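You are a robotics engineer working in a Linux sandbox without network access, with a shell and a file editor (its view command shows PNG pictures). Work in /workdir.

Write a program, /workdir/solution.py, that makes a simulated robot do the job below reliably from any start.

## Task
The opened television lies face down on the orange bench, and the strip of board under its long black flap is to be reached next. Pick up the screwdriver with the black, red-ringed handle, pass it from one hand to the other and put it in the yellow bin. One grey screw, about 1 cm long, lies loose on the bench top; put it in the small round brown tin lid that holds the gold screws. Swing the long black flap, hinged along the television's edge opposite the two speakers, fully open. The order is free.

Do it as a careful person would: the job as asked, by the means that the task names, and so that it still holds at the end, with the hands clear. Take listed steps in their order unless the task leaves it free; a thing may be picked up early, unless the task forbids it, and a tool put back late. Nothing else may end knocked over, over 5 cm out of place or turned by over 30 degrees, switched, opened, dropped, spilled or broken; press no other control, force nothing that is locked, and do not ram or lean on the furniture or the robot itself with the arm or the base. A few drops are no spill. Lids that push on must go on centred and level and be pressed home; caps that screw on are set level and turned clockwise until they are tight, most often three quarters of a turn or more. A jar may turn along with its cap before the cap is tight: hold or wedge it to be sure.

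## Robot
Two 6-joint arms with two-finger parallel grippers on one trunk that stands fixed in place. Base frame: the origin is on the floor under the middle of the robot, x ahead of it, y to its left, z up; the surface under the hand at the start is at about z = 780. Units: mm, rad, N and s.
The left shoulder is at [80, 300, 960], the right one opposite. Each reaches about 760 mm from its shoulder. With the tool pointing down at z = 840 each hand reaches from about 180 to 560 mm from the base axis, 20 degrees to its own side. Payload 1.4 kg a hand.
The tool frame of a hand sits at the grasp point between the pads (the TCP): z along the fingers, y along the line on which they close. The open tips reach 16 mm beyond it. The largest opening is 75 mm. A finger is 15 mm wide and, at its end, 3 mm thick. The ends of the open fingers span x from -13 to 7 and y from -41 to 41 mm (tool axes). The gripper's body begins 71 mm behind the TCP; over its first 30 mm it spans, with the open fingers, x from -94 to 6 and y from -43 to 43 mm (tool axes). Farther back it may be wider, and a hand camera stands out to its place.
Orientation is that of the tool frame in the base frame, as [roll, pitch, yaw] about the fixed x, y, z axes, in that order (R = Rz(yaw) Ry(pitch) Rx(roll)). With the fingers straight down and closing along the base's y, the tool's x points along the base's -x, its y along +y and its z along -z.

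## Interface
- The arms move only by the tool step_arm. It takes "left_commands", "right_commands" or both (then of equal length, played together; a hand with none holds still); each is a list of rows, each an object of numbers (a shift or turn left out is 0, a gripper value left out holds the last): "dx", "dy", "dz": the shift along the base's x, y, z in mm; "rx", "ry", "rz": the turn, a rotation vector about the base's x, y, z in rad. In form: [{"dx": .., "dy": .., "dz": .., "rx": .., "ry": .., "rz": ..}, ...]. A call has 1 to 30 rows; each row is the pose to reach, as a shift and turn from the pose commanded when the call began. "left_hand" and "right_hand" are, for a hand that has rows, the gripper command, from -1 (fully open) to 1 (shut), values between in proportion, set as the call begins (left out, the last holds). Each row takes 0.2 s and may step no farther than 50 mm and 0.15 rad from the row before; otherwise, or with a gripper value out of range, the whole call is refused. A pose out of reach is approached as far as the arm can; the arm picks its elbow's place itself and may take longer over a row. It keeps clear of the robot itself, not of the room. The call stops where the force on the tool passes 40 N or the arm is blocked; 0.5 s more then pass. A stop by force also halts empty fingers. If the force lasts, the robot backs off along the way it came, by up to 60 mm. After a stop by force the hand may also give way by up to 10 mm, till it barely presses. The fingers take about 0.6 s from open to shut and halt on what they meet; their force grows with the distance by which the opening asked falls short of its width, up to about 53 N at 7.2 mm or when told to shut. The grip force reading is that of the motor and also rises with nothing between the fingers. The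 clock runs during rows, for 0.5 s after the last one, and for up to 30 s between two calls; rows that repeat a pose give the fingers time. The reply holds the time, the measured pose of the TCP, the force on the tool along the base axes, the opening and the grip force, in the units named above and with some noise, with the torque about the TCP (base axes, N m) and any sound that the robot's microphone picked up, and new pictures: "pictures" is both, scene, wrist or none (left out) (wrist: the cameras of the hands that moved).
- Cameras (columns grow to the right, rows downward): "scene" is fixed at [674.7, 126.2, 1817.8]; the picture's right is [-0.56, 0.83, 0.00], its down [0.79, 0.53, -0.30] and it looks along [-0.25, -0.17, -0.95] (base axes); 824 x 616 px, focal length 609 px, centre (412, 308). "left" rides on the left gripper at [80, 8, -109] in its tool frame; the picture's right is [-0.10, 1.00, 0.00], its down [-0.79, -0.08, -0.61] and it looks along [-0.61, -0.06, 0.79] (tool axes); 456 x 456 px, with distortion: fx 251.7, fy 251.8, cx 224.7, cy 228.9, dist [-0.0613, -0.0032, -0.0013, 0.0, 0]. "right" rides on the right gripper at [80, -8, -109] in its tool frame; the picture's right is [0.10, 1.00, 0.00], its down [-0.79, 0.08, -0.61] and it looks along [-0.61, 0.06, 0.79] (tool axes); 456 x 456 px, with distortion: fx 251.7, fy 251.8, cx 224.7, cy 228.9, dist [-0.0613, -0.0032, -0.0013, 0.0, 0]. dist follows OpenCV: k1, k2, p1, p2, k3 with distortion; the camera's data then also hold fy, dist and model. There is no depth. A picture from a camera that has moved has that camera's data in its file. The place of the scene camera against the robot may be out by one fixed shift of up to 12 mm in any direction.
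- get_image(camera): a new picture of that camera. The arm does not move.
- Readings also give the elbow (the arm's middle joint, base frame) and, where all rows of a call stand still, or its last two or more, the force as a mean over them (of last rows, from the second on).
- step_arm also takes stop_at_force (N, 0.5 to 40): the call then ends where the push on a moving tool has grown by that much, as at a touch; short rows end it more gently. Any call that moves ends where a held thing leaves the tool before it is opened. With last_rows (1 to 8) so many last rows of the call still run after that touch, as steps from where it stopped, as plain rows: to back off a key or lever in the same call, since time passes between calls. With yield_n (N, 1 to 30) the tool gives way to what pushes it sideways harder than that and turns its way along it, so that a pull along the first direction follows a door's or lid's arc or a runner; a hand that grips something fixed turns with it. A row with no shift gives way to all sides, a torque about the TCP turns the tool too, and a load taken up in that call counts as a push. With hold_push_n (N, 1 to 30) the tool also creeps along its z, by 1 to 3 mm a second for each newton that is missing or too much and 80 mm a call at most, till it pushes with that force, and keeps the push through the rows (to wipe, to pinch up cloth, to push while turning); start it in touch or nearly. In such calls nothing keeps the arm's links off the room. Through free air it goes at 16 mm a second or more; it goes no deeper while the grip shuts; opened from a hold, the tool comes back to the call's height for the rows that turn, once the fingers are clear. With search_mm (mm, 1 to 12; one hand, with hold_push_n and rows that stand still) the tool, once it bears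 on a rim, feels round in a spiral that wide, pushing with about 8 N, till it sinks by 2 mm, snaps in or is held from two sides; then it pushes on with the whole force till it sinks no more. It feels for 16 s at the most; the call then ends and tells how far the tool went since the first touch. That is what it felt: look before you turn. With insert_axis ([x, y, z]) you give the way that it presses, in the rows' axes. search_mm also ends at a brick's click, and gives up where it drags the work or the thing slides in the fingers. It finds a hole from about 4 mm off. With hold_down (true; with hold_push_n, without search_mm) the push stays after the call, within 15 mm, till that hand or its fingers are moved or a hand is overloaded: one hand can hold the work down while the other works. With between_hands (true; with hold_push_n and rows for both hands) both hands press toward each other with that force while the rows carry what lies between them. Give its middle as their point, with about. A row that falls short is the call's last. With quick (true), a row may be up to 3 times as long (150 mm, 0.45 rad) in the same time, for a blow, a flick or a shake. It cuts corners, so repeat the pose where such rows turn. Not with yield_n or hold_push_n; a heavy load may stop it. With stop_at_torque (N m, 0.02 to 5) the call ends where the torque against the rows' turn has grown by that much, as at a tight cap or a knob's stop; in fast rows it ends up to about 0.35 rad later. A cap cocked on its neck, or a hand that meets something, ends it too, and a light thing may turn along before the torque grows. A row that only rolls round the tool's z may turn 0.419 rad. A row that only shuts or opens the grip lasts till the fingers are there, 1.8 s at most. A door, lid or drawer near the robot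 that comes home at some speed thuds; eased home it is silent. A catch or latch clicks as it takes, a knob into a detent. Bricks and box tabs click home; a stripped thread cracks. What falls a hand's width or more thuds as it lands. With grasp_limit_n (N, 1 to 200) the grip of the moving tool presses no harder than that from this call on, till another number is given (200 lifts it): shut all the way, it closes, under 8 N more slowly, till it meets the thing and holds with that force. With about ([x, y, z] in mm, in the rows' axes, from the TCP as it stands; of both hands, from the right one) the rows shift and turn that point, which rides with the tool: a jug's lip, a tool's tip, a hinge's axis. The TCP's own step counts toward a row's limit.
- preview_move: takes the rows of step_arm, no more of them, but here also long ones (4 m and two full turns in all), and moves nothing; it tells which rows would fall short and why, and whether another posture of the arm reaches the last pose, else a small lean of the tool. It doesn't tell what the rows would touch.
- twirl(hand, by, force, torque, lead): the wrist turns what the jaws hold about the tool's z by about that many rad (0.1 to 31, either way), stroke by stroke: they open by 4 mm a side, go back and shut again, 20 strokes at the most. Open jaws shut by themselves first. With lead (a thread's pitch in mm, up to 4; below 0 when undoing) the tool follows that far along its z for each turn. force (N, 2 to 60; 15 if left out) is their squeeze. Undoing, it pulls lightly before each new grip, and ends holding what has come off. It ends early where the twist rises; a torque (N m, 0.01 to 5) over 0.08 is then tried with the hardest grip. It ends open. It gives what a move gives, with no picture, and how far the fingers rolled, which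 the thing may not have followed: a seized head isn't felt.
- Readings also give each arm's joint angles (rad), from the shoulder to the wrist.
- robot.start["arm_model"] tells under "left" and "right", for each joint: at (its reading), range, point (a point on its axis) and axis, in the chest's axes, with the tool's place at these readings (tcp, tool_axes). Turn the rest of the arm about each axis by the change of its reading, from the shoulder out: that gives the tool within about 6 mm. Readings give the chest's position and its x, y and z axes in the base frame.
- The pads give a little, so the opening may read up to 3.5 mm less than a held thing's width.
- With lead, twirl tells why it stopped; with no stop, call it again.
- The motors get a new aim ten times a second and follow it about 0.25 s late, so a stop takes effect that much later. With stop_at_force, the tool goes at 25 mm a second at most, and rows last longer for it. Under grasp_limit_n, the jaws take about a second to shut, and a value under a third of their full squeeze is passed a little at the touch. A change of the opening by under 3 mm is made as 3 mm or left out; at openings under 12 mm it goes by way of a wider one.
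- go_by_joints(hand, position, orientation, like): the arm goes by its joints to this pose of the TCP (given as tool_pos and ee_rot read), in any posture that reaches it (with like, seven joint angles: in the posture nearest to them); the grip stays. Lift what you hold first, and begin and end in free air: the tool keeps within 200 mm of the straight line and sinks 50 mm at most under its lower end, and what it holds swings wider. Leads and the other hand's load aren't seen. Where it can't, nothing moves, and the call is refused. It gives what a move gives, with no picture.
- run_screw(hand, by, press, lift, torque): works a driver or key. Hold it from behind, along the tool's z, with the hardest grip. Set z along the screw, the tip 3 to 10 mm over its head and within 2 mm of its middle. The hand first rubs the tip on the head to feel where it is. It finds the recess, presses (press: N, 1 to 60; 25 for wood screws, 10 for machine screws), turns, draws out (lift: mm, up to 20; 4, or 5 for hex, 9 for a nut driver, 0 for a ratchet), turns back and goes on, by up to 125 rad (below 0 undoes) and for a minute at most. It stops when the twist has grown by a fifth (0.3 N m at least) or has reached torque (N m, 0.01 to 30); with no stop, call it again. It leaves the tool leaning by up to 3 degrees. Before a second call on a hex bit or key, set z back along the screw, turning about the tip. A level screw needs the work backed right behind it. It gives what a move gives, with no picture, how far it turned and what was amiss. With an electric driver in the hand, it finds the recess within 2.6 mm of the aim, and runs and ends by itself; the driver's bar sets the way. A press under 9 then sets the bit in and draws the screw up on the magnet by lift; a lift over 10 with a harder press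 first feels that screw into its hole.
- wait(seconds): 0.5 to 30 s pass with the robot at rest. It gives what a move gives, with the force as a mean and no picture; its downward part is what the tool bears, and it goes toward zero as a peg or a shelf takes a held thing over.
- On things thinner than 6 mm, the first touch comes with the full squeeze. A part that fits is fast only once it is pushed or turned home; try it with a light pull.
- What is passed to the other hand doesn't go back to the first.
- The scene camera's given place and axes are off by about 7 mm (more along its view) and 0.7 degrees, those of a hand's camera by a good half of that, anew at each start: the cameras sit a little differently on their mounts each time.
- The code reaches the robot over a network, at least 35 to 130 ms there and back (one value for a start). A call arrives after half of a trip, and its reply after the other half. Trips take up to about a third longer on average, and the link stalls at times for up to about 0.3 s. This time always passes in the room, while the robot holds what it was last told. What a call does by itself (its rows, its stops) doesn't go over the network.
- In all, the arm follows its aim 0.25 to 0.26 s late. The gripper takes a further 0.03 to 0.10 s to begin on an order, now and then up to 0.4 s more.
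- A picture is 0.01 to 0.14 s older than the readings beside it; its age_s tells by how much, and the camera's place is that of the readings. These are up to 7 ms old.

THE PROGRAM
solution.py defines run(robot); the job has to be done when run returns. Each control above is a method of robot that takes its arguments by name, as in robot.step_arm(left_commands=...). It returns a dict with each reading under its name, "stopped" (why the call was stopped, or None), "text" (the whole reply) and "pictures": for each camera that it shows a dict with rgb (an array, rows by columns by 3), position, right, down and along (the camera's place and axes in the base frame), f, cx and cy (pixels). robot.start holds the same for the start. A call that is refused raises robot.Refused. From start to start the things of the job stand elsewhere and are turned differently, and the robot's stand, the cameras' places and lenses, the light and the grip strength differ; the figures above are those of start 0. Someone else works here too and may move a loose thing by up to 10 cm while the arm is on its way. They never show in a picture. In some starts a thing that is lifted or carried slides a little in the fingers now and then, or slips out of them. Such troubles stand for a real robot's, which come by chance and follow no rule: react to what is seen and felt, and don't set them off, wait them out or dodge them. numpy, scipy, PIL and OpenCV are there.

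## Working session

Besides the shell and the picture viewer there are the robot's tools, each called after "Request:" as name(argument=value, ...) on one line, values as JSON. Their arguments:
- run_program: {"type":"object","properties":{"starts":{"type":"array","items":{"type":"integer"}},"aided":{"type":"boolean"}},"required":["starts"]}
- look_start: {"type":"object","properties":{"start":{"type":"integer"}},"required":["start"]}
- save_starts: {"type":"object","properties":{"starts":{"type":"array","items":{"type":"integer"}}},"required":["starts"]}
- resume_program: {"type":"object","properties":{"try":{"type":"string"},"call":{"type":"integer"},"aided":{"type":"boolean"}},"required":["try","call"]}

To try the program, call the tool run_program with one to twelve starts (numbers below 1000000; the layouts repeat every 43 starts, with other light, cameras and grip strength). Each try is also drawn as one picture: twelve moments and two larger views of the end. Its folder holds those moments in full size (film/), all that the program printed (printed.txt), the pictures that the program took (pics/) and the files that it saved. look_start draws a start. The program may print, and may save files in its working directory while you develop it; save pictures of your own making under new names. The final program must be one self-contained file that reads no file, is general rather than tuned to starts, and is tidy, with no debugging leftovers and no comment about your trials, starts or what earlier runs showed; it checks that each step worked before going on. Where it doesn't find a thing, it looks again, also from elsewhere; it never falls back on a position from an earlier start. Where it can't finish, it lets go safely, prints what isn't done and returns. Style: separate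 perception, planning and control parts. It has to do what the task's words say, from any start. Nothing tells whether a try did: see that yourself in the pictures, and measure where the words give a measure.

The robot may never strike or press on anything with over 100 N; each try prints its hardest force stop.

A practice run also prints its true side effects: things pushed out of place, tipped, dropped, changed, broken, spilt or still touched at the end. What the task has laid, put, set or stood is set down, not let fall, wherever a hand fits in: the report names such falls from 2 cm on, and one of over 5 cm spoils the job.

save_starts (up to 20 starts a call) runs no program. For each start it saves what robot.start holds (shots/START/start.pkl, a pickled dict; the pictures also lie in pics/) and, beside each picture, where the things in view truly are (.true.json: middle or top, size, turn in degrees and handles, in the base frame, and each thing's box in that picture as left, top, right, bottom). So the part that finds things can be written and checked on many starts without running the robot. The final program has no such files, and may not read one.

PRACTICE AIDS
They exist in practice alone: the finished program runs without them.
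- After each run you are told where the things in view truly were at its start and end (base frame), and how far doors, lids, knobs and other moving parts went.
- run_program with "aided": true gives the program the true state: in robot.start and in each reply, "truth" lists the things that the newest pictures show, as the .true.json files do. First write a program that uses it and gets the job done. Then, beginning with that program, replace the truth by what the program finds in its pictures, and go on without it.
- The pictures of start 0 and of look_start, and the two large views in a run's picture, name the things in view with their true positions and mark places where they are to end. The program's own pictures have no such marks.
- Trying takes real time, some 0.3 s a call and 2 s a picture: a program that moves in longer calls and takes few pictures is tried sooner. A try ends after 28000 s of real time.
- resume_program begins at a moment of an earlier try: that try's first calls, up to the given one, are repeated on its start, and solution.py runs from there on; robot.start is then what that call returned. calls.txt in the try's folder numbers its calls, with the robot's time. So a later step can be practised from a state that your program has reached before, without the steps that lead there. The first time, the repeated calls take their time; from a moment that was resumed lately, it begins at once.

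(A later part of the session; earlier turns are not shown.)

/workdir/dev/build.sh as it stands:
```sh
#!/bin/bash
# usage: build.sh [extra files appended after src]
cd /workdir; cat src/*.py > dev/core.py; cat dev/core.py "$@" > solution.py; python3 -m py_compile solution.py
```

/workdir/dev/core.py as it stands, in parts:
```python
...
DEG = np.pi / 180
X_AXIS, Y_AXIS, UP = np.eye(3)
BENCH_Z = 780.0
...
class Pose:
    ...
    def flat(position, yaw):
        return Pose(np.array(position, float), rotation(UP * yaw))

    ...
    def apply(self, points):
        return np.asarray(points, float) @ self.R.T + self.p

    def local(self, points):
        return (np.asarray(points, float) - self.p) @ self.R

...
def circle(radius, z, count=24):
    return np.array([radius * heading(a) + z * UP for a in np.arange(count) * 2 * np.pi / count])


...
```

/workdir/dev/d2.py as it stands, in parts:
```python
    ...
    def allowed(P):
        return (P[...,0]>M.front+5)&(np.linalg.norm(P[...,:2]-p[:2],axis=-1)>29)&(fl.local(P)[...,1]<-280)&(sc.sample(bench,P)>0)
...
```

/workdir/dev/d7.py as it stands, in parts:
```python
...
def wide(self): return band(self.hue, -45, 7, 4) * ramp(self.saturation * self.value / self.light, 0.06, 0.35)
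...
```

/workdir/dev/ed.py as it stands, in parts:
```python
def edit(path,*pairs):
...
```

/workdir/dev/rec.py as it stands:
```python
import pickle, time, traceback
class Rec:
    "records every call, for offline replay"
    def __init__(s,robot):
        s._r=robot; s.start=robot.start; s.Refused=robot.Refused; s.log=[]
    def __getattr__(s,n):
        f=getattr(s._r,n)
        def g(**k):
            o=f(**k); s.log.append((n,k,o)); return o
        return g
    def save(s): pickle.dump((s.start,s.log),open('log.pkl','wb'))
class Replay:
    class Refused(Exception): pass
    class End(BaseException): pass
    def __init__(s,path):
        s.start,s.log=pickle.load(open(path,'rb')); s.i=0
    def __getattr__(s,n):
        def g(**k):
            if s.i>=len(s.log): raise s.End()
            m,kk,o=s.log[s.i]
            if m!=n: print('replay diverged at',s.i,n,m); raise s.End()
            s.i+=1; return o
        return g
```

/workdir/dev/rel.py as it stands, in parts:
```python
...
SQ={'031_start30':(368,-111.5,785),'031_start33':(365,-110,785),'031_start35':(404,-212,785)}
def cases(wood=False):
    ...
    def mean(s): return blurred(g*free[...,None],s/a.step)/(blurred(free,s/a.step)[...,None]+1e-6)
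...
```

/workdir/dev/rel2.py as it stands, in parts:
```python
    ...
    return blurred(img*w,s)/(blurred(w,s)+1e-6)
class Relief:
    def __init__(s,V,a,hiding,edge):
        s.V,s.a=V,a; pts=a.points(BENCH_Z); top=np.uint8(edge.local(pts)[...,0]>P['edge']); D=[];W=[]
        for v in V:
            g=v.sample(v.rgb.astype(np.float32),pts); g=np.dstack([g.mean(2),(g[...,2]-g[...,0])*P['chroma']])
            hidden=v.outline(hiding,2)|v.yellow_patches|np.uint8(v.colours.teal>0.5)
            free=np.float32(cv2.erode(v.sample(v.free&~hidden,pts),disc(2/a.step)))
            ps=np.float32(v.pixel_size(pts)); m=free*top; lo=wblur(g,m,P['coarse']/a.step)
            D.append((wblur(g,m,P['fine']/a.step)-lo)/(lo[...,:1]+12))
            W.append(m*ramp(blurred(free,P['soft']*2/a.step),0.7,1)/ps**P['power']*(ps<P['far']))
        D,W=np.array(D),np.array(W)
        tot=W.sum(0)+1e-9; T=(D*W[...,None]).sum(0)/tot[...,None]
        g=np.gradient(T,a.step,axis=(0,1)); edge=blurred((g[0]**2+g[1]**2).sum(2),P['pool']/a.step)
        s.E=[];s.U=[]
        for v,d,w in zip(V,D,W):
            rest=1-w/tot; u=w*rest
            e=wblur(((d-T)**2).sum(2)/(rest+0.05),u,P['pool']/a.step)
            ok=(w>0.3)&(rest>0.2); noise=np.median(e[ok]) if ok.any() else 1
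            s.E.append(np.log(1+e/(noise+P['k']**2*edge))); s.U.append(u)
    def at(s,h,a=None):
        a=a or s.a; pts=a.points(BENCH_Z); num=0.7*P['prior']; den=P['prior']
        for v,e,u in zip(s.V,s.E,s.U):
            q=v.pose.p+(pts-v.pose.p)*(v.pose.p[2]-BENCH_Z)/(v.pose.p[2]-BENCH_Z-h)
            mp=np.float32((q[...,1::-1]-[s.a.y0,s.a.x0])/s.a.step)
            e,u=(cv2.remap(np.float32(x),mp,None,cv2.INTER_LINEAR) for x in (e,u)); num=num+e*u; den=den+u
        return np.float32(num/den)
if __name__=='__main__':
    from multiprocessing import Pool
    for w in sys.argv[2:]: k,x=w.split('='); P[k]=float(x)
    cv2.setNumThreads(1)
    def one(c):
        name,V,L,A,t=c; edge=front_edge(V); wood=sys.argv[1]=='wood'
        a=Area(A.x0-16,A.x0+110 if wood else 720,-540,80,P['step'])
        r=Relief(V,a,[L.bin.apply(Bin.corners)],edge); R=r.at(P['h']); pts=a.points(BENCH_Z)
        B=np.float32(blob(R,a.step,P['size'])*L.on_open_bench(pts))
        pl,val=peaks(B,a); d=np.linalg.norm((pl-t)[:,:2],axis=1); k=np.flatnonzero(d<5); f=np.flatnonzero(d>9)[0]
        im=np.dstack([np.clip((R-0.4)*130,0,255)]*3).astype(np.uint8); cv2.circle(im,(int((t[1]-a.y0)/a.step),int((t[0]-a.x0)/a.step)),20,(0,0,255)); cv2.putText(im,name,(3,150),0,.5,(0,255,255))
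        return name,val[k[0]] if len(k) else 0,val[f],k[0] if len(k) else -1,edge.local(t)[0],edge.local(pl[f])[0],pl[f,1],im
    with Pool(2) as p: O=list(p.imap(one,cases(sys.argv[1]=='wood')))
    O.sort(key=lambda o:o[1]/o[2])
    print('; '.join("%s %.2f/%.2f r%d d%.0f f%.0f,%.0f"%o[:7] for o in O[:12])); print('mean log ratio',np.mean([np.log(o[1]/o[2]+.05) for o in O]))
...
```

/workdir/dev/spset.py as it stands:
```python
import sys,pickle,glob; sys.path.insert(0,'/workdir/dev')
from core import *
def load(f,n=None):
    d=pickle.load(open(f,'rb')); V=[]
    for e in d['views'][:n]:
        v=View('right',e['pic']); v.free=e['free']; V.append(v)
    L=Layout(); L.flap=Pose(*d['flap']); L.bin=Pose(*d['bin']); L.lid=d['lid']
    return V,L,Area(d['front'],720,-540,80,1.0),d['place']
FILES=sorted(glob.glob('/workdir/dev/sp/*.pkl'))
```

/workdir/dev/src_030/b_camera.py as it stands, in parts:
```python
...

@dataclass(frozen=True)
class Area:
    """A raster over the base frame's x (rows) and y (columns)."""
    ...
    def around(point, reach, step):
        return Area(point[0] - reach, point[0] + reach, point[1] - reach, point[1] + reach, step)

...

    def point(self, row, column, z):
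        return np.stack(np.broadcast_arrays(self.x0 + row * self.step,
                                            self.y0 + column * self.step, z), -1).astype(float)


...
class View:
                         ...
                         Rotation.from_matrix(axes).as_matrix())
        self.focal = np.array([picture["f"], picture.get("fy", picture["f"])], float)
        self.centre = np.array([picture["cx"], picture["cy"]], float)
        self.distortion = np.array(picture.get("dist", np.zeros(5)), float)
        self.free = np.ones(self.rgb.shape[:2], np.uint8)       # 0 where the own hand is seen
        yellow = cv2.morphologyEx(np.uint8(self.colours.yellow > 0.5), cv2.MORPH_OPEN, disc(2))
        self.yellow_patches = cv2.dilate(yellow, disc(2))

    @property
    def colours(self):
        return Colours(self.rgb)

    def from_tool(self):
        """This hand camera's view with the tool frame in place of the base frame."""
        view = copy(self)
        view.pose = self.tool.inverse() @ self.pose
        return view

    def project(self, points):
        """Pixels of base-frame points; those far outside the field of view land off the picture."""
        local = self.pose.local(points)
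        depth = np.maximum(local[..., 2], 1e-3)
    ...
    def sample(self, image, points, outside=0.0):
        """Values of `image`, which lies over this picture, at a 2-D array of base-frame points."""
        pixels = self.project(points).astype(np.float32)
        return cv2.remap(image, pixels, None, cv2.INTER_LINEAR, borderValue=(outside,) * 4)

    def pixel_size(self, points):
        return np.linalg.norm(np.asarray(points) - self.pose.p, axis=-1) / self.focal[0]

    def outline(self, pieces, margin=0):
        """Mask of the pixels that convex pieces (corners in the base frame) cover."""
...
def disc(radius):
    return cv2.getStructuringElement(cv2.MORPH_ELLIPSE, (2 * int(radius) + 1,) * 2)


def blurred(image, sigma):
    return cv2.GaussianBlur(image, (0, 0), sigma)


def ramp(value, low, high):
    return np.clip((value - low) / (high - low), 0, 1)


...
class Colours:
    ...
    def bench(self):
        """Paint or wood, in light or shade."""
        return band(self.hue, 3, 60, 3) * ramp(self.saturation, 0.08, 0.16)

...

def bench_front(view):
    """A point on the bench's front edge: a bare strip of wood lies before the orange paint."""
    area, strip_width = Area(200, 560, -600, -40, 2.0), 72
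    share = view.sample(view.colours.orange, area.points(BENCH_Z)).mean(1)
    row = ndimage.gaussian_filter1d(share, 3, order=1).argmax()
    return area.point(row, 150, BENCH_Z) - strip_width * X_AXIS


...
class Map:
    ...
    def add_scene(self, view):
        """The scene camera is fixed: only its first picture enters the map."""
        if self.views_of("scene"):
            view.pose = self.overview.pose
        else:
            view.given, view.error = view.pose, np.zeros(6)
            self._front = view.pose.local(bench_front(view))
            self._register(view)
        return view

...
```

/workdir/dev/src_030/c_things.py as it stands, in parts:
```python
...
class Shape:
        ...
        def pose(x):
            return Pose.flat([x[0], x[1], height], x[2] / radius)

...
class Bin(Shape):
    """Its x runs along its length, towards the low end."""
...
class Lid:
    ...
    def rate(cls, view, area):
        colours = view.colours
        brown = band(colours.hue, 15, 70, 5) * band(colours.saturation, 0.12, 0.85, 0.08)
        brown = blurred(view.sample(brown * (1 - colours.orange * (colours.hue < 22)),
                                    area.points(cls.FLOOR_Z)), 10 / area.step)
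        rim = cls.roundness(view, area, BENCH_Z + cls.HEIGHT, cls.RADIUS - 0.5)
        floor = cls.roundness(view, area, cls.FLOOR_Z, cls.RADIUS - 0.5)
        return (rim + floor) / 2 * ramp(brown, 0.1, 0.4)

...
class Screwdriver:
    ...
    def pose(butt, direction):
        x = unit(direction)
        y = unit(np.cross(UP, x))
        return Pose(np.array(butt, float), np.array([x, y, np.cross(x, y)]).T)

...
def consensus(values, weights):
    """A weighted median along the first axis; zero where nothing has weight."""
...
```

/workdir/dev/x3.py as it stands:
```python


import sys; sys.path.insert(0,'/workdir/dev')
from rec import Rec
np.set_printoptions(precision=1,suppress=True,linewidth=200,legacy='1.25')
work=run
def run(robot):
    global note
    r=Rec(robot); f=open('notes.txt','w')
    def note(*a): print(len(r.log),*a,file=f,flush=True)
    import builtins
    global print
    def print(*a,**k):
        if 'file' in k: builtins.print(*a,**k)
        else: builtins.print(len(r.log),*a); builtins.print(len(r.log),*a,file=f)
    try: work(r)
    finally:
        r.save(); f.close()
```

```bash
cd /workdir; python3 dev/d48.py | head -20; cat dev/ed.py; cat dev/d34.py | head -50
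```

```text
71 71 []
rel T [0.19  0.46  0.553 0.607 0.842 1.022] F [0.166 0.203 0.237 0.289 0.48  0.753]
strength T [0.014 0.019 0.043 0.081 0.225 0.231] F [0.001 0.004 0.006 0.011 0.032 0.096]
z T [-1.   3.5  5.   6.   8.5 10. ] F [-3. -1.  3.  9. 12. 12.]
hz T [-6.    0.    3.   10.5  12.75 13.5 ] F [-1.5  1.5  3.   3.   9.  13.5]
cover T [1.116 1.456 2.126 3.037 4.199 4.325] F [0.167 0.409 0.784 1.347 2.417 4.929]
bare T [0.999 1.    1.    1.    1.    1.   ] F [0.451 0.774 1.    1.    1.    1.   ]
off T [0.    0.604 1.541 2.062 3.755 5.831] F [2.    4.301 5.852 6.946 8.139 8.485]
35a T rel 0.19 lev 1.9 cov 1.2 s 0.022 z -1 hz 0.0 v3 bare 1.00 edge 48 off 2.1 y-209
30a T rel 0.47 lev 4.0 cov 1.6 s 0.014 z 10 hz -3.0 v3 bare 1.00 edge 9 off 5.8 y-111
33b T rel 0.39 lev 3.6 cov 3.1 s 0.020 z 4 hz 7.5 v5 bare 1.00 edge 4 off 2.5 y-107
28:96 T rel 0.57 lev 4.6 cov 2.2 s 0.016 z 6 hz 12.0 v4 bare 1.00 edge 9 off 2.7 y-72
33a T rel 0.35 lev 3.7 cov 2.0 s 0.027 z 2 hz -6.0 v3 bare 1.00 edge 5 off 4.0 y-106
35b T rel 0.63 lev 3.6 cov 1.3 s 0.017 z 3 hz 3.0 v3 bare 1.00 edge 51 off 4.6 y-212
30b T rel 0.75 lev 4.7 cov 3.1 s 0.015 z 4 hz 0.0 v5 bare 1.00 edge 10 off 3.5 y-110
19:11 T rel 0.63 lev 4.5 cov 1.8 s 0.025 z 8 hz 1.5 v3 bare 1.00 edge 9 off 1.5 y-65
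19:10 T rel 0.53 lev 4.4 cov 1.6 s 0.030 z 7 hz 3.0 v3 bare 1.00 edge 9 off 2.8 y-66
23:54 T rel 0.69 lev 4.9 cov 2.1 s 0.025 z 5 hz 0.0 v3 bare 1.00 edge 8 off 3.6 y-64
25:102 f rel 0.24 lev 2.7 cov 1.6 s 0.096 z 12 hz 4.5 v4 bare 0.86 edge 131 off 5.5 y11
20:12 f rel 0.25 lev 2.1 cov 1.4 s 0.077 z 2 hz 13.5 v3 bare 1.00 edge 63 off 8.1 y-363
def edit(path,*pairs):
    path='/workdir/src/'+path if '/' not in path else path
    s=open(path).read()
    for a,b in pairs:
        if isinstance(a,tuple):
            i=s.index(a[0]); j=s.index(a[1],i+1) if a[1] else len(s); s=s[:i]+b+s[j:]
        else:
            assert s.count(a)==1,(a,s.count(a))
            s=s.replace(a,b)
    open(path,'w').write(s)
"replays runs and keeps each search (views, layout) with what came of it"
import sys,pickle,types,builtins; sys.path.insert(0,'/workdir/dev')
from rec import Replay
import numpy as np
for run in sys.argv[1:]:
    src=open(f'/workdir/runs/{run}/solution.py').read().split("\nimport sys")[0]
    m=types.ModuleType('old'); sys.modules['old']=m; exec(src,m.__dict__); m.note=lambda *a:None; m.print=lambda *a,**k:None
    r=Replay(f'/workdir/runs/{run}/log.pkl'); last={}; sp=m.Screw.specks.__func__
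    def specks(cls,views,area,*a,**k): last.update(views=list(views),area=area); return sp(cls,views,area,*a,**k)
    m.Screw.specks=classmethod(specks)
    def pick(s,speck):
        V=[dict(pic=dict(rgb=v.rgb,position=v.pose.p,right=v.pose.R[:,0],down=v.pose.R[:,1],along=v.pose.R[:,2],f=v.focal[0],fy=v.focal[1],cx=v.centre[0],cy=v.centre[1],dist=v.distortion),free=v.free) for v in last['views']]
        L=s.layout; pickle.dump(dict(views=V,front=last['area'].x0,flap=(L.flap.p,L.flap.R),bin=(L.bin.p,L.bin.R),lid=L.lid,place=speck.place),open(f'/workdir/dev/sp/{run}.pkl','wb'))
        print(run,len(V),speck.place.round(),flush=True); raise r.End()
    m.ScrewStep.pick=pick
    try: m.run(r)
    except r.End: pass
```

```bash
cd /workdir; cat > /tmp/e1.py <<'E'
import sys; sys.path.insert(0,'/workdir/dev')
from ed import edit
edit('b_camera.py',
(('def bench_front(view):','@dataclass(frozen=True)\nclass Posture'),'''def bench_front(views):
    """The bench's front edge, with x inward: a bare strip of wood lies before the orange paint."""
    area, strip_width = Area(220, 560, -600, -40, 1.0), 72
    points, rise = area.points(BENCH_Z), 0
    for view in views:
        red, green, _ = cv2.split(view.logarithm)
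        weight = cv2.erode(view.sample(view.free, points), disc(8)) / view.pixel_size(points) ** 2
        rise += weight * ndimage.gaussian_filter1d(view.sample(red - green, points), 2, 0, order=1)
    middle, yaws = rise.shape[1] / 2, np.arange(-4, 4.1, 0.2) * DEG
    profiles = np.array([cv2.warpAffine(rise, np.array([[1, 0, 0], [yaw, 1, -yaw * middle]]),
                                        rise.shape[::-1]).sum(1) for yaw in yaws])
    turn, row = np.unravel_index(profiles.argmax(), profiles.shape)
    return Pose.flat(area.point(row, middle, BENCH_Z) - strip_width * X_AXIS, yaws[turn])


'''),
('view.pose.local(bench_front(view))','view.pose.local(bench_front([view]).p)'),
('''    def from_tool(self):''','''    @property
    def logarithm(self):
        """The picture on a scale on which light and shade only add to a colour."""
        return np.log(self.rgb.astype(np.float32) + 12)

    def from_tool(self):'''),
('''    def point(self, row, column, z):''','''    def sample(self, raster, points):
        """Values of a raster over this area at a 2-D array of points."""
        cells = (points[..., 1::-1] - [self.y0, self.x0]) / self.step
        return cv2.remap(np.float32(raster), np.float32(cells), None, cv2.INTER_LINEAR)

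    def point(self, row, column, z):'''),
('''def ramp(value, low, high):''','''def local_mean(image, weights, sigma):
    """The image blurred, with each place counting as much as its weight."""
    shape = weights.shape + (1,) * (image.ndim - 2)
    return (blurred(image * weights.reshape(shape), sigma)
            / (blurred(weights, sigma).reshape(shape) + 1e-6))


def hilltops(image, sigma):
    """How much each place is the top of a round hill of this size, and not part of a ridge."""
    (xx, xy), (_, yy) = map(np.gradient, np.gradient(blurred(image, sigma)))
    return sigma ** 2 * (-(xx + yy) / 2 - np.hypot((xx - yy) / 2, xy))


def ramp(value, low, high):'''))
edit('c_things.py',
(('@dataclass(frozen=True)\nclass Speck',None),'''class Relief:
    """Where something stands proud of the bench.

    Laid on the bench's plane, all views agree on its marks and its grain. A thing that stands on
    it lands elsewhere in each view, and there that view is at odds with the rest.
    """

    FINE, COARSE, POOL = 0.8, 4.0, 1.5          # scales of the detail that is compared
    COARSEST_PIXEL = 1.8
    MISALIGNMENT = 0.18                         # what the views' own errors make of an edge

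    def __init__(self, views, area, top, hiding):
        """`top` marks the bench's top in the area, and `hiding` are bodies that stand on it."""
        self.views, self.area = views, area
        layers = [self.layer(view, top, hiding) for view in views]
        details, weights, colours = map(np.array, zip(*layers))
        self.bare = local_mean(colours.max(0), np.float32(weights.any(0)), 6 / area.step)
        shares = weights / (weights.sum(0) + 1e-9)
        common = (details * shares[..., None]).sum(0)
        edges = np.square(np.gradient(common, area.step, axis=(0, 1))).sum((0, 3))
        edges = self.MISALIGNMENT ** 2 * blurred(edges, self.POOL / area.step)
        self.odds, self.weights = [], weights * (1 - shares)
        for detail, rest, weight in zip(details, 1 - shares, self.weights):
            odd = np.square(detail - common).sum(2) / (rest + 0.05)
            odd = local_mean(odd, weight, self.POOL / area.step)
            noise = np.median(odd[weight > 0.1]) if weight.max() > 0.1 else 1.0
            self.odds.append(np.log1p(odd / (noise + edges)))

    def layer(self, view, top, hiding):
        """A view's fine detail in brightness and colour, its weight, and the bench's colours."""
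        points, step = self.area.points(BENCH_Z), self.area.step
        red, green, blue = cv2.split(view.sample(np.float32(view.rgb), points))
        image = np.dstack([(red + green + blue) / 3, 0.4 * (blue - red)])
        hidden = view.outline(hiding, 2) | view.yellow_patches | np.uint8(view.colours.teal > 0.5)
        free = np.float32(cv2.erode(view.sample(view.free & ~hidden, points), disc(2 / step)))
        fine, coarse = (local_mean(image, free * top, s / step) for s in (self.FINE, self.COARSE))
        size = np.float32(view.pixel_size(points))
        weight = top * ramp(blurred(free, 4 / step), 0.7, 1) * (size < self.COARSEST_PIXEL)
        return ((fine - coarse) / (coarse[..., :1] + 12), free * weight / size ** 4,
                free * view.sample(view.colours.bench, points))

    def at(self, height):
        """For each place, the sign of a thing of this height, and the weight of the evidence."""
        points, total, evidence = self.area.points(BENCH_Z), 0, 0
        for view, odd, weight in zip(self.views, self.odds, self.weights):
            above = view.pose.p[2] - BENCH_Z
            behind = view.pose.p + (points - view.pose.p) * above / (above - height)
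            total += self.area.sample(odd * weight, behind)
            evidence += self.area.sample(weight, behind)
        return (total + 0.1 * np.log(2)) / (evidence + 0.1), evidence


@dataclass(frozen=True)
class Speck:
    """Something small on the bench that may be the screw."""
    place: np.ndarray
    relief: float
    greyness: float

    LIKELY, SURE = 0.03, 0.2

    @property
    def merit(self):
        return self.relief ** 2 * (0.1 + np.sqrt(ramp(self.greyness, 0.004, 0.06)))


class Screw:
    """The loose grey screw, which is only a few pixels wide."""

    LENGTH, HEAD_HEIGHT = 10, 5
    SIZE = 2.1                  # scale of the spot that its head makes
    RELIEF_SIZE = 3.2

    @classmethod
    def spottiness(cls, view, area, z):
        """Round spots that are greyer, but not much lighter, than what is around them."""
        red, _, blue = cv2.split(view.logarithm)
        return hilltops(view.sample(blue - 1.4 * red, area.points(z)), cls.SIZE / area.step)

    @classmethod
    def specks(cls, views, hiding, allowed, count=8):
        """The small things that stand out most from the bare bench, at `allowed` places."""
        front = bench_front(views)
        area = Area(front.p[0] - 30, 720, -540, 80, 1.0)
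        points = area.points(BENCH_Z)
        relief = Relief(views, area, front.local(points)[..., 0] > 3, hiding)
        sign, evidence = relief.at(cls.HEAD_HEIGHT)
        rating = np.float32(hilltops(sign, cls.RELIEF_SIZE / area.step) * allowed(points)
                            * np.sqrt(ramp(relief.bare, 0.7, 1) * ramp(evidence, 0.2, 1.2)))
        peaks = np.argwhere((rating == cv2.dilate(rating, disc(5 / area.step))) & (rating > 0))
        specks = []
        for row, column in sorted(peaks, key=lambda cell: -rating[tuple(cell)])[:count]:
            place, greyness = cls.head(views, relief.weights[:, row, column],
                                       area.point(row, column, BENCH_Z + cls.HEAD_HEIGHT))
            specks.append(Speck(place, float(rating[row, column]), greyness))
        return specks

    @classmethod
    def nearness(cls, points, place, reach):
        return np.exp(-np.square((points - place)[..., :2]).sum(-1) / (2 * reach ** 2))

    @classmethod
    def head(cls, views, weights, near):
        """Place and strength of the grey spot at about `near` on which the views agree."""
        area, heights = Area.around(near, 14, 0.5), near[2] + np.arange(-2, 3)
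        spots = np.array([[cls.spottiness(view, area, z) for z in heights] for view in views])
        spots = consensus(spots, np.sqrt(weights)[:, None, None, None])
        rating = spots * cls.nearness(area.points(0), near, 3)
        level, row, column = np.unravel_index(rating.argmax(), rating.shape)
        return area.point(row, column, heights[level]), float(spots[level, row, column])

    @classmethod
    def spot(cls, view, expected, reach):
        """Place and strength of the grey spot that a view shows about `reach` from a place."""
        area = Area.around(expected, 2 * reach + 9, 0.4)
        points = area.points(expected[2])
        cloth = cv2.dilate(view.sample(view.colours.teal, points), disc(4 / area.step)) > 0.5
        spots = cls.spottiness(view, area, expected[2]) * ~cloth
        best = np.unravel_index((spots * cls.nearness(points, expected, reach)).argmax(), spots.shape)
        return points[best], float(spots[best])
'''))
E
python3 /tmp/e1.py; dev/build.sh dev/x3.py
cat > dev/d52.py <<'E'
"the search as in src, on the logged cases"
from rel import cases
from spset import *
from multiprocessing import Pool
import time
cv2.setNumThreads(1)
def one(c):
    name,V,L,A,t=c; t0=time.process_time()
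    S=Screw.specks(V,[L.bin.apply(Bin.corners)],L.on_open_bench); e=bench_front(V)
    return name,t,[(s.place,s.relief,s.greyness,s.merit,e.local(s.place)[0]) for s in S],time.process_time()-t0
if __name__=='__main__':
    with Pool(2) as p: O=list(p.imap(one,cases()))
    pickle.dump(O,open('/tmp/feat2.pkl','wb')); M=[]
    for name,t,S,dt in O:
        d=[np.linalg.norm((s[0]-t)[:2]) for s in S]; z=(np.zeros(3),0,0,1e-4,0)
        T=max([s for s,x in zip(S,d) if x<5]+[z],key=lambda s:s[3]); F=max([s for s,x in zip(S,d) if x>10]+[z],key=lambda s:s[3])
        M.append((name,T,F,np.linalg.norm((T[0]-t)[:2])))
    M.sort(key=lambda m:m[1][3]/m[2][3])
    for n,T,F,d in M[:12]: print('%s T r%.2f g%.3f m%.3f d%.1f | F r%.2f g%.3f m%.3f e%.0f y%.0f'%(n,*T[1:4],d,*F[1:],F[0][1]))
    print('true',np.percentile([m[1][3] for m in M],[0,5,25,50]).round(3),'false',np.percentile([m[2][3] for m in M],[50,90,100]).round(3),'dist',np.percentile([m[3] for m in M],[50,90,97]).round(1),'time',np.mean([o[3] for o in O]))
E
cd dev; time OMP_NUM_THREADS=1 python3 d52.py
```

```text
35a T r0.18 g0.021 m0.022 d2.1 | F r0.18 g0.036 m0.028 e68 y-474
28:96 T r0.58 g0.014 m0.173 d0.6 | F r0.38 g0.015 m0.077 e217 y-342
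28:87 T r0.68 g0.059 m0.506 d0.7 | F r0.51 g0.036 m0.222 e3 y-106
33b T r0.45 g0.019 m0.128 d1.5 | F r0.24 g0.041 m0.053 e217 y-388
25:88 T r0.59 g0.202 m0.385 d1.0 | F r0.42 g0.035 m0.151 e3 y-60
28:97 T r0.65 g0.030 m0.330 d1.0 | F r0.46 g0.018 m0.128 e3 y-118
23:52 T r0.55 g0.194 m0.331 d1.3 | F r0.40 g0.023 m0.111 e2 y-126
19:10 T r0.52 g0.028 m0.205 d1.7 | F r0.34 g0.016 m0.066 e69 y25
18:21 T r0.57 g0.167 m0.363 d2.3 | F r0.51 g0.009 m0.100 e228 y-396
20:23 T r0.53 g0.048 m0.274 d1.1 | F r0.38 g0.013 m0.071 e3 y-131
33a T r0.35 g0.025 m0.085 d0.0 | F r0.27 g0.006 m0.021 e69 y-285
28:95 T r0.58 g0.157 m0.365 d2.1 | F r0.33 g0.032 m0.086 e2 y-124
true [0.022 0.151 0.307 0.373] false [0.03  0.086 0.222] dist [1.  1.8 2.3] time 2.1557194857746484
real	2m0.459s
user	2m36.663s
sys	0m3.533s
```

```bash
cd /workdir/dev; python3 - <<'E'
import pickle,numpy as np
O=pickle.load(open('/tmp/feat2.pkl','rb')); seen=set()
for name,t,S,dt in sorted(O,key=lambda o:o[1][1]):
    d=[np.linalg.norm((s[0]-t)[:2]) for s in S]; s=S[int(np.argmin(d))]; k=(round(t[0]/12),round(t[1]/12))
    if k not in seen: print('%s %.0f,%.0f e%.0f m%.2f;'%(name,t[0],t[1],s[4],s[3]),end=' ')
    seen.add(k)
E
cat /tmp/a.txt
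```

```text
21:58 432,-314 e84 m0.61; 22:46 425,-268 e74 m0.38; 18:1 436,-230 e16 m0.33; 28:92 446,-212 e101 m0.66; 35a 404,-212 e50 m0.01; 25:93 421,-208 e66 m0.99; 22:51 407,-170 e37 m0.61; 23:52 491,-158 e80 m0.33; 28:108 403,-152 e59 m0.38; 24:65 401,-151 e59 m0.31; 25:106 555,-140 e204 m0.38; 19:5 395,-132 e91 m0.60; 21:61 424,-132 e66 m0.73; 20:56 510,-128 e162 m0.46; 20:12 454,-121 e149 m0.37; 22:71 401,-119 e52 m1.00; 30a 368,-112 e7 m0.10; 20:45 466,-110 e114 m0.41; 33a 365,-110 e4 m0.08; 25:102 546,-110 e182 m0.32; 18:26 436,-109 e128 m0.43; 19:16 548,-108 e182 m0.34; 20:47 444,-95 e100 m0.41; 20:27 479,-88 e86 m0.30; 20:57 393,-85 e45 m0.32; 28:96 372,-70 e8 m0.17; 18:0 442,-66 e143 m0.34; 28:97 413,-65 e9 m0.33; 18:21 523,-52 e124 m0.36; 22:62 461,-38 e112 m0.25; 20:23 455,-16 e44 m0.27; 025_start100 9; 025_start101 9; 025_start102 9; 025_start104 9; 025_start106 9; 025_start72 9; 025_start88 9; 
```

```bash
cd /workdir/dev; cat > d53.py <<'E'
from rel import SQ
from spset import *
np.set_printoptions(precision=0,suppress=True,linewidth=200)
for f,t in SQ.items():
    V,L,A,_=load(f'/workdir/dev/sq/{f}.pkl'); C=[e['call'] for e in pickle.load(open(f'/workdir/dev/sq/{f}.pkl','rb'))['views']]
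    print(f,C[:40])
    for a,b in ((4,12),(4,14),(4,16),(4,18),(4,28),(4,40)):
        S=sorted(Screw.specks(V[a:b],[L.bin.apply(Bin.corners)],L.on_open_bench),key=lambda s:-s.merit)
        print(' ',a,b,*['%s%s r%.2f g%.3f m%.3f;'%('*'*int(np.linalg.norm((s.place-t)[:2])<5),s.place[:2],s.relief,s.greyness,s.merit) for s in S[:3]])
E
OMP_NUM_THREADS=1 python3 d53.py
```

```text
031_start30 [16, 18, 20, 22, 26, 28, 30, 32, 34, 36, 38, 40, 43, 45, 47, 49, 54, 58, 60, 62, 64, 66, 68, 70, 72, 74, 76, 78, 80, 83, 85, 87, 89, 91, 93, 95, 97]
  4 12 *[ 367. -111.] r0.46 g0.013 m0.104; [ 372. -332.] r0.19 g0.008 m0.014; [ 378. -363.] r0.26 g0.002 m0.007;
  4 14 *[ 367. -111.] r0.46 g0.013 m0.104; [ 663. -112.] r0.42 g0.006 m0.052; [ 708. -106.] r0.52 g0.001 m0.027;
  4 16 [ 663. -111.] r0.42 g0.018 m0.105; *[ 367. -111.] r0.46 g0.013 m0.104; [ 708. -108.] r0.53 g0.001 m0.029;
  4 18 *[ 367. -110.] r0.46 g0.013 m0.106; [672. -98.] r0.27 g0.023 m0.049; [ 707. -104.] r0.56 g0.002 m0.032;
  4 28 *[ 368. -111.] r0.66 g0.015 m0.236; [672. -98.] r0.24 g0.034 m0.050; [ 601. -432.] r0.23 g0.037 m0.045;
  4 40 *[ 367. -111.] r0.67 g0.014 m0.229; [ 586. -391.] r0.33 g0.033 m0.091; [ 600. -434.] r0.24 g0.040 m0.052;
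031_start33 [16, 18, 20, 22, 27, 29, 31, 33, 35, 37, 39, 41, 44, 46, 48, 50, 52, 54, 56, 58, 60, 62, 64, 66, 68, 70, 72, 74, 77, 79, 81, 83, 85, 87, 89, 91, 93, 95, 97, 99]
  4 12 *[ 365. -110.] r0.35 g0.025 m0.085; [ 434. -285.] r0.27 g0.006 m0.021; [ 398. -294.] r0.20 g0.005 m0.011;
  4 14 [ 364. -104.] r0.42 g0.011 m0.080; [ 454. -178.] r0.20 g0.012 m0.020; [ 434. -285.] r0.22 g0.006 m0.013;
  4 16 *[ 365. -110.] r0.49 g0.024 m0.169; [ 454. -176.] r0.19 g0.013 m0.018; [ 400. -317.] r0.21 g0.008 m0.015;
  4 18 *[ 365. -110.] r0.59 g0.022 m0.231; [ 454. -176.] r0.19 g0.015 m0.019; [ 400. -317.] r0.21 g0.008 m0.015;
  4 28 *[ 365. -110.] r0.69 g0.019 m0.293; [ 368. -424.] r0.22 g0.026 m0.035; [ 586. -388.] r0.19 g0.023 m0.026;
  4 40 *[ 365. -110.] r0.62 g0.019 m0.237; [ 403. -318.] r0.23 g0.010 m0.023; [ 368. -296.] r0.22 g0.007 m0.015;
031_start35 [16, 18, 21, 23, 27, 29, 31, 33, 35, 37, 39, 41, 44, 46, 48, 50, 52, 54, 56, 58, 60, 62, 64, 67, 69, 71, 74, 76, 78, 80, 82, 84, 86, 88, 90, 92, 94, 96, 98, 100]
  4 12 [ 424. -474.] r0.18 g0.036 m0.028; *[ 404. -210.] r0.18 g0.021 m0.022; [ 708. -123.] r0.27 g0.005 m0.015;
  4 14 [ 586. -444.] r0.45 g0.031 m0.162; [ 586. -450.] r0.41 g0.043 m0.160; [ 572. -406.] r0.38 g0.032 m0.115;
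  4 16 [ 586. -444.] r0.45 g0.031 m0.162; [ 586. -450.] r0.41 g0.043 m0.160; [ 572. -406.] r0.38 g0.032 m0.115;
  4 18 [ 586. -444.] r0.42 g0.030 m0.135; [ 586. -450.] r0.39 g0.031 m0.118; [ 572. -406.] r0.38 g0.032 m0.115;
  4 28 [ 586. -442.] r0.41 g0.026 m0.123; *[ 404. -212.] r0.44 g0.018 m0.115; [ 572. -404.] r0.37 g0.033 m0.112;
  4 40 *[ 404. -212.] r0.48 g0.015 m0.123; [ 586. -442.] r0.39 g0.026 m0.110; [ 572. -404.] r0.35 g0.033 m0.101;
```

```bash
cd /workdir/dev; cat > d54.py <<'E'
from spset import *
f,a,b=sys.argv[1],int(sys.argv[2]),int(sys.argv[3])
V,L,A,_=load(f'/workdir/dev/sq/{f}.pkl'); V=V[a:b]
front=bench_front(V); area=Area(front.p[0]-30,720,-540,80,1.0); pts=area.points(BENCH_Z)
r=Relief(V,area,front.local(pts)[...,0]>3,[L.bin.apply(Bin.corners)]); s,e=r.at(5)
rgb=sum(v.sample(np.float32(v.rgb),pts)*w[...,None] for v,w in zip(V,r.weights))/(r.weights.sum(0)[...,None]+1e-6)
g=lambda x:np.dstack([np.clip(x*255,0,255)]*3).astype(np.uint8)
T=[np.uint8(rgb[...,::-1]),g((s-0.4)/2),g(r.bare),g(e/3)]
for sp in Screw.specks(V,[L.bin.apply(Bin.corners)],L.on_open_bench)[:4]:
    for i in range(4): T[i]=np.ascontiguousarray(T[i]); cv2.circle(T[i],(int(sp.place[1]-area.y0),int(sp.place[0]-area.x0)),10,(255,0,255))
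cv2.imwrite('/workdir/v/m.png',np.vstack([np.hstack(T[:2]),np.hstack(T[2:])]))
E
OMP_NUM_THREADS=1 python3 d54.py 031_start35 4 16
```

```text
(no output)
```

View /workdir/v/m.png

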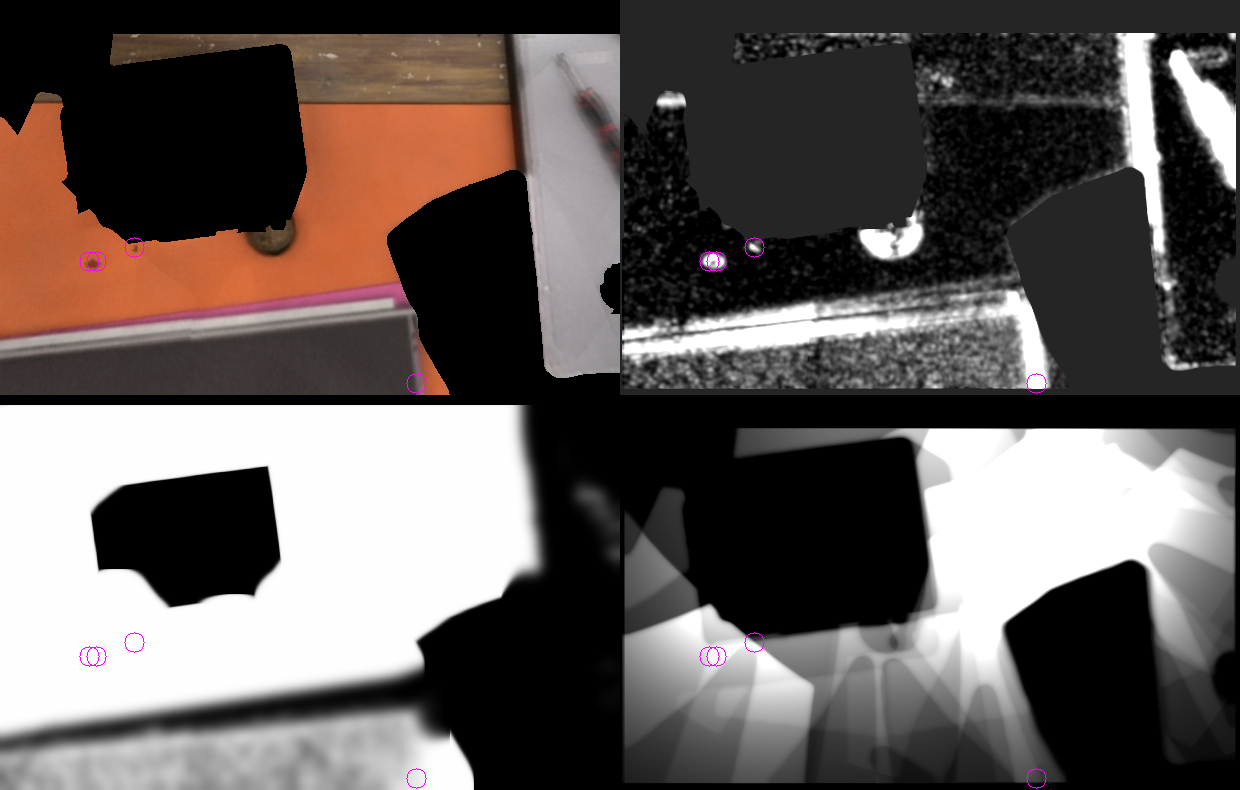

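```bash
cd /workdir/dev; cat > d55.py <<'E'
from spset import *
f,a,b=sys.argv[1],int(sys.argv[2]),int(sys.argv[3]); p=np.array([float(sys.argv[4]),float(sys.argv[5]),780])
V,L,A,_=load(f'/workdir/dev/sq/{f}.pkl'); V=V[a:b]; T=[]
V=[v for v in V if v.sample(v.free,p[None,None])[0,0]]
for v in sorted(V,key=lambda v:v.pixel_size(p))[:4]:
    T.append(v.sample(v.rgb,Area.around(p,45,0.3).points(780))[...,::-1])
cv2.imwrite('/workdir/v/m.png',np.hstack(T))
E
OMP_NUM_THREADS=1 python3 d55.py 031_start35 4 60 582 -420
```

```text
(no output)
```

View /workdir/v/m.png

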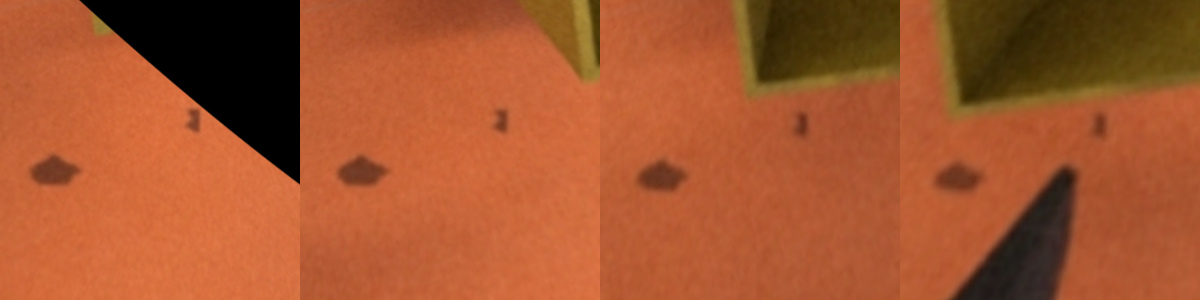

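```bash
cd /workdir/dev; cat > d56.py <<'E'
from rel import cases,SQ
from spset import *
from multiprocessing import Pool
cv2.setNumThreads(1)
def more():
    yield from cases()
    for f in FILES:
        V,L,A,t=load(f)
        if len(V)>8: yield 'x'+f.split('/')[-1][1:-4].replace('_start',':'),V,L,A,t
    for f,t in SQ.items():
        V,L,A,_=load(f'/workdir/dev/sq/{f}.pkl')
        for a,b in ((4,16),(4,28),(16,34),(28,40)): yield f'{f[-2:]}_{a}_{b}',V[a:b],L,A,np.array(t,float)
def one(c):
    name,V,L,A,t=c; out=[]
    for s in Screw.specks(V,[L.bin.apply(Bin.corners)],L.on_open_bench):
        ring=(np.vstack([circle(7,BENCH_Z),circle(10,BENCH_Z)])+s.place*[1,1,0])[None]
        vs=[v for v in V if v.sample(v.free,ring).min()>0 and v.sample(v.yellow_patches,ring).max()==0]
        if not vs: continue
        bg=np.median([np.median(v.sample(v.logarithm,ring)[0],0) for v in vs],0)
        out.append((name,np.linalg.norm((s.place-t)[:2]),s.place,s.relief,s.greyness,bg))
    return out
if __name__=='__main__':
    with Pool(2) as p: O=list(p.imap(one,more()))
    pickle.dump(O,open('/tmp/feat3.pkl','wb'))
E
OMP_NUM_THREADS=1 python3 d56.py; cat > d57.py <<'E'
import pickle,numpy as np,cv2
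O=pickle.load(open('/tmp/feat3.pkl','rb')); im=np.full((600,1400,3),255,np.uint8)
for o in O:
    for n,d,p,r,g,bg in o:
        if 5<d<10: continue
        for k,x in enumerate([(bg[0]-bg[2]+0.1)*450,(bg[0]-bg[1]+0.05)*700]):
            cv2.circle(im,(int(x)+700*k,int(590-(np.log10(max(g,0.002))+2.7)*270)),int(r*r*25)+1,(0,160,0) if d<5 else (0,0,255))
for g in (0.01,0.03,0.1): y=int(590-(np.log10(g)+2.7)*270); cv2.line(im,(0,y),(1400,y),(200,200,200)); cv2.putText(im,str(g),(0,y),0,.4,0)
for v in np.arange(0,1.5,.2): cv2.putText(im,'%.1f'%v,(int((v+.1)*450),598),0,.4,0); cv2.putText(im,'%.1f'%v,(700+int((v+.05)*700),598),0,.4,0)
cv2.imwrite('/workdir/v/m.png',im)
E
python3 d57.py
```

```text
(no output)
```

View /workdir/v/m.png

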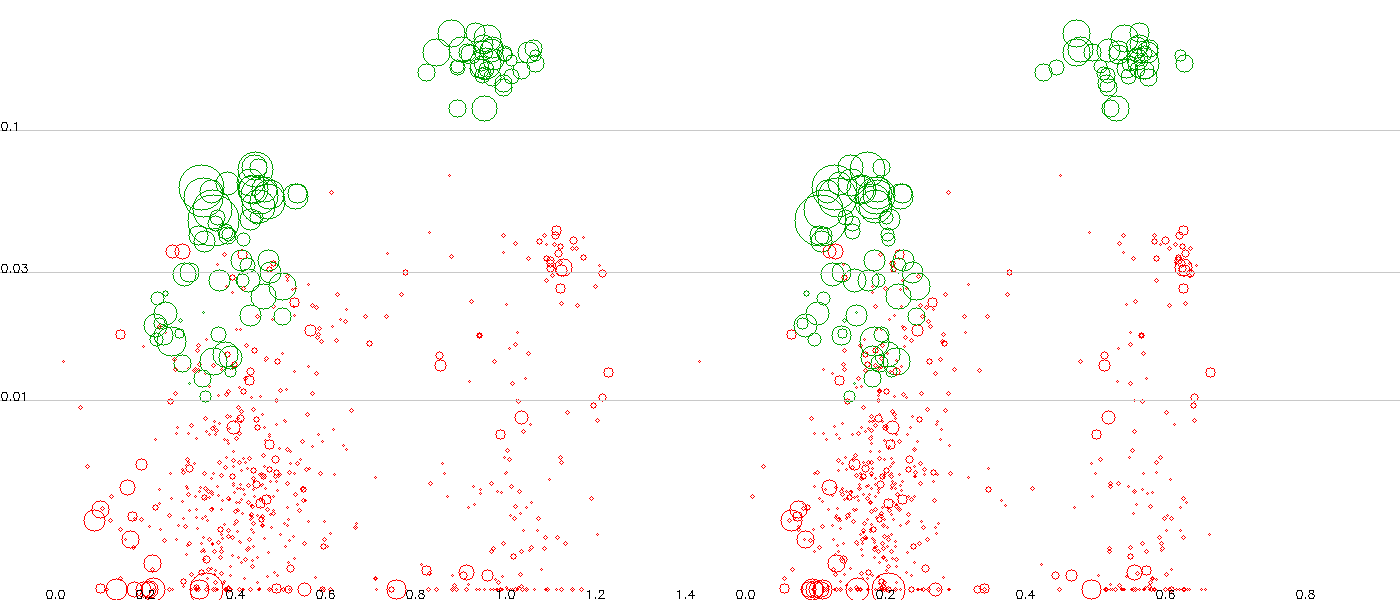

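```bash
cd /workdir; cat > /tmp/e2.py <<'E'
import sys; sys.path.insert(0,'/workdir/dev')
from ed import edit
edit('c_things.py',
('''        self.bare = local_mean(colours.max(0), np.float32(weights.any(0)), 6 / area.step)
        shares = weights / (weights.sum(0) + 1e-9)
''','''        seen, shares = np.float32(weights.any(0)), weights / (weights.sum(0) + 1e-9)
        self.bare, self.painted = cv2.split(local_mean(colours.max(0), seen, 6 / area.step))
'''),
('''        return ((fine - coarse) / (coarse[..., :1] + 12), free * weight / size ** 4,
                free * view.sample(view.colours.bench, points))
''','''        colours = view.colours
        return ((fine - coarse) / (coarse[..., :1] + 12), free * weight / size ** 4,
                free[..., None] * view.sample(np.dstack([colours.bench, colours.orange]), points))
'''),
('''    greyness: float

    LIKELY, SURE = 0.03, 0.2

    @property
    def merit(self):
        return self.relief ** 2 * (0.1 + np.sqrt(ramp(self.greyness, 0.004, 0.06)))
''','''    greyness: float
    painted: float              # share of orange paint around it, on which grey shows far better

    LIKELY, SURE = 0.06, 0.2

    @property
    def merit(self):
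        expected = 0.035 + 0.15 * self.painted
        return self.relief ** 2 * (0.05 + ramp(self.greyness / expected, 0.12, 0.8))
'''),
('''        specks = []
        for row, column in sorted(peaks, key=lambda cell: -rating[tuple(cell)])[:count]:
            place, greyness = cls.head(views, relief.weights[:, row, column],
                                       area.point(row, column, BENCH_Z + cls.HEAD_HEIGHT))
            specks.append(Speck(place, float(rating[row, column]), greyness))
''','''        specks = []
        for cell in sorted(map(tuple, peaks), key=lambda cell: -rating[cell])[:count]:
            weights = np.array([weight[cell] for weight in relief.weights])
            place, greyness = cls.head(views, weights, points[cell] + cls.HEAD_HEIGHT * UP)
            specks.append(Speck(place, rating[cell], greyness, relief.painted[cell]))
'''))
E
python3 /tmp/e2.py; dev/build.sh dev/x3.py; cd dev; sed -i 's/^from rel import cases/from d56 import more as cases/' d52.py; time OMP_NUM_THREADS=1 python3 d52.py; cat /tmp/a.txt
```

```text
35_4_16 T r0.26 g0.020 m0.046 d1.0 | F r0.41 g0.043 m0.037 e231 y-450
30_4_16 T r0.46 g0.013 m0.087 d1.1 | F r0.42 g0.018 m0.068 e303 y-111
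x28:87 T r0.69 g0.064 m0.504 d0.5 | F r0.56 g0.036 m0.334 e3 y-106
35a T r0.18 g0.021 m0.026 d2.1 | F r0.18 g0.036 m0.015 e68 y-474
28:87 T r0.68 g0.059 m0.485 d0.7 | F r0.51 g0.036 m0.274 e3 y-106
25:88 T r0.59 g0.202 m0.367 d1.0 | F r0.42 g0.035 m0.188 e3 y-60
23:52 T r0.55 g0.194 m0.316 d1.3 | F r0.40 g0.023 m0.136 e2 y-126
28:95 T r0.58 g0.157 m0.348 d2.1 | F r0.33 g0.032 m0.112 e2 y-124
28:97 T r0.65 g0.030 m0.443 d1.0 | F r0.46 g0.018 m0.136 e3 y-118
19:24 T r0.59 g0.073 m0.363 d0.3 | F r0.29 g0.052 m0.088 e67 y-294
18:21 T r0.57 g0.167 m0.346 d2.3 | F r0.27 g0.029 m0.079 e2 y-132
20:23 T r0.53 g0.048 m0.291 d1.1 | F r0.38 g0.013 m0.059 e3 y-131
true [0.026 0.115 0.293 0.365] false [0.017 0.054 0.334] dist [0.9 1.7 2.5] time 2.6859853488198198
025_start100 9; 025_start101 9; 025_start102 9; 025_start104 9; 025_start106 9; 025_start72 9; 025_start88 9; 025_start89 9; 025_start90 9; 025_start91 9; 025_start93 9; 025_start99 9; 028_start103 9; 028_start105 9; 028_start108 9; 028_start86 9; 028_start87 9; 028_start92 9; 028_start94 9; 028_start95 9; 028_start96 9; 028_start97 9; 
real	2m40.194s
user	5m5.643s
sys	0m6.905s
```

```bash
cd /workdir/dev; cat > d58.py <<'E'
from spset import *
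O={o[0]:o for o in pickle.load(open('/tmp/feat2.pkl','rb'))}; R=[]
for name in sys.argv[1:]:
    a,b=name.split(':'); V,L,A,t=load(f'/workdir/dev/sp/0{a}_start{b}.pkl',8)
    p=max([s for s in O[name][2] if np.linalg.norm((s[0]-t)[:2])>10],key=lambda s:s[3])[0]; e=bench_front(V); ar=Area.around(p,36,0.3); T=[]
    V=[v for v in V if v.sample(v.free,p[None,None])[0,0]]
    for v in sorted(V,key=lambda v:v.pixel_size(p))[:4]:
        im=np.ascontiguousarray(v.sample(v.rgb,ar.points(780))[...,::-1]); im[abs(e.local(ar.points(780))[...,0])<0.15]=(255,255,0); T.append(im[:240,:240])
    R.append(np.hstack(T+[T[0]*0]*(4-len(T))))
cv2.imwrite('/workdir/v/m.png',np.vstack(R))
E
OMP_NUM_THREADS=1 python3 d58.py 28:87 25:88 23:52
```

```text
(no output)
```

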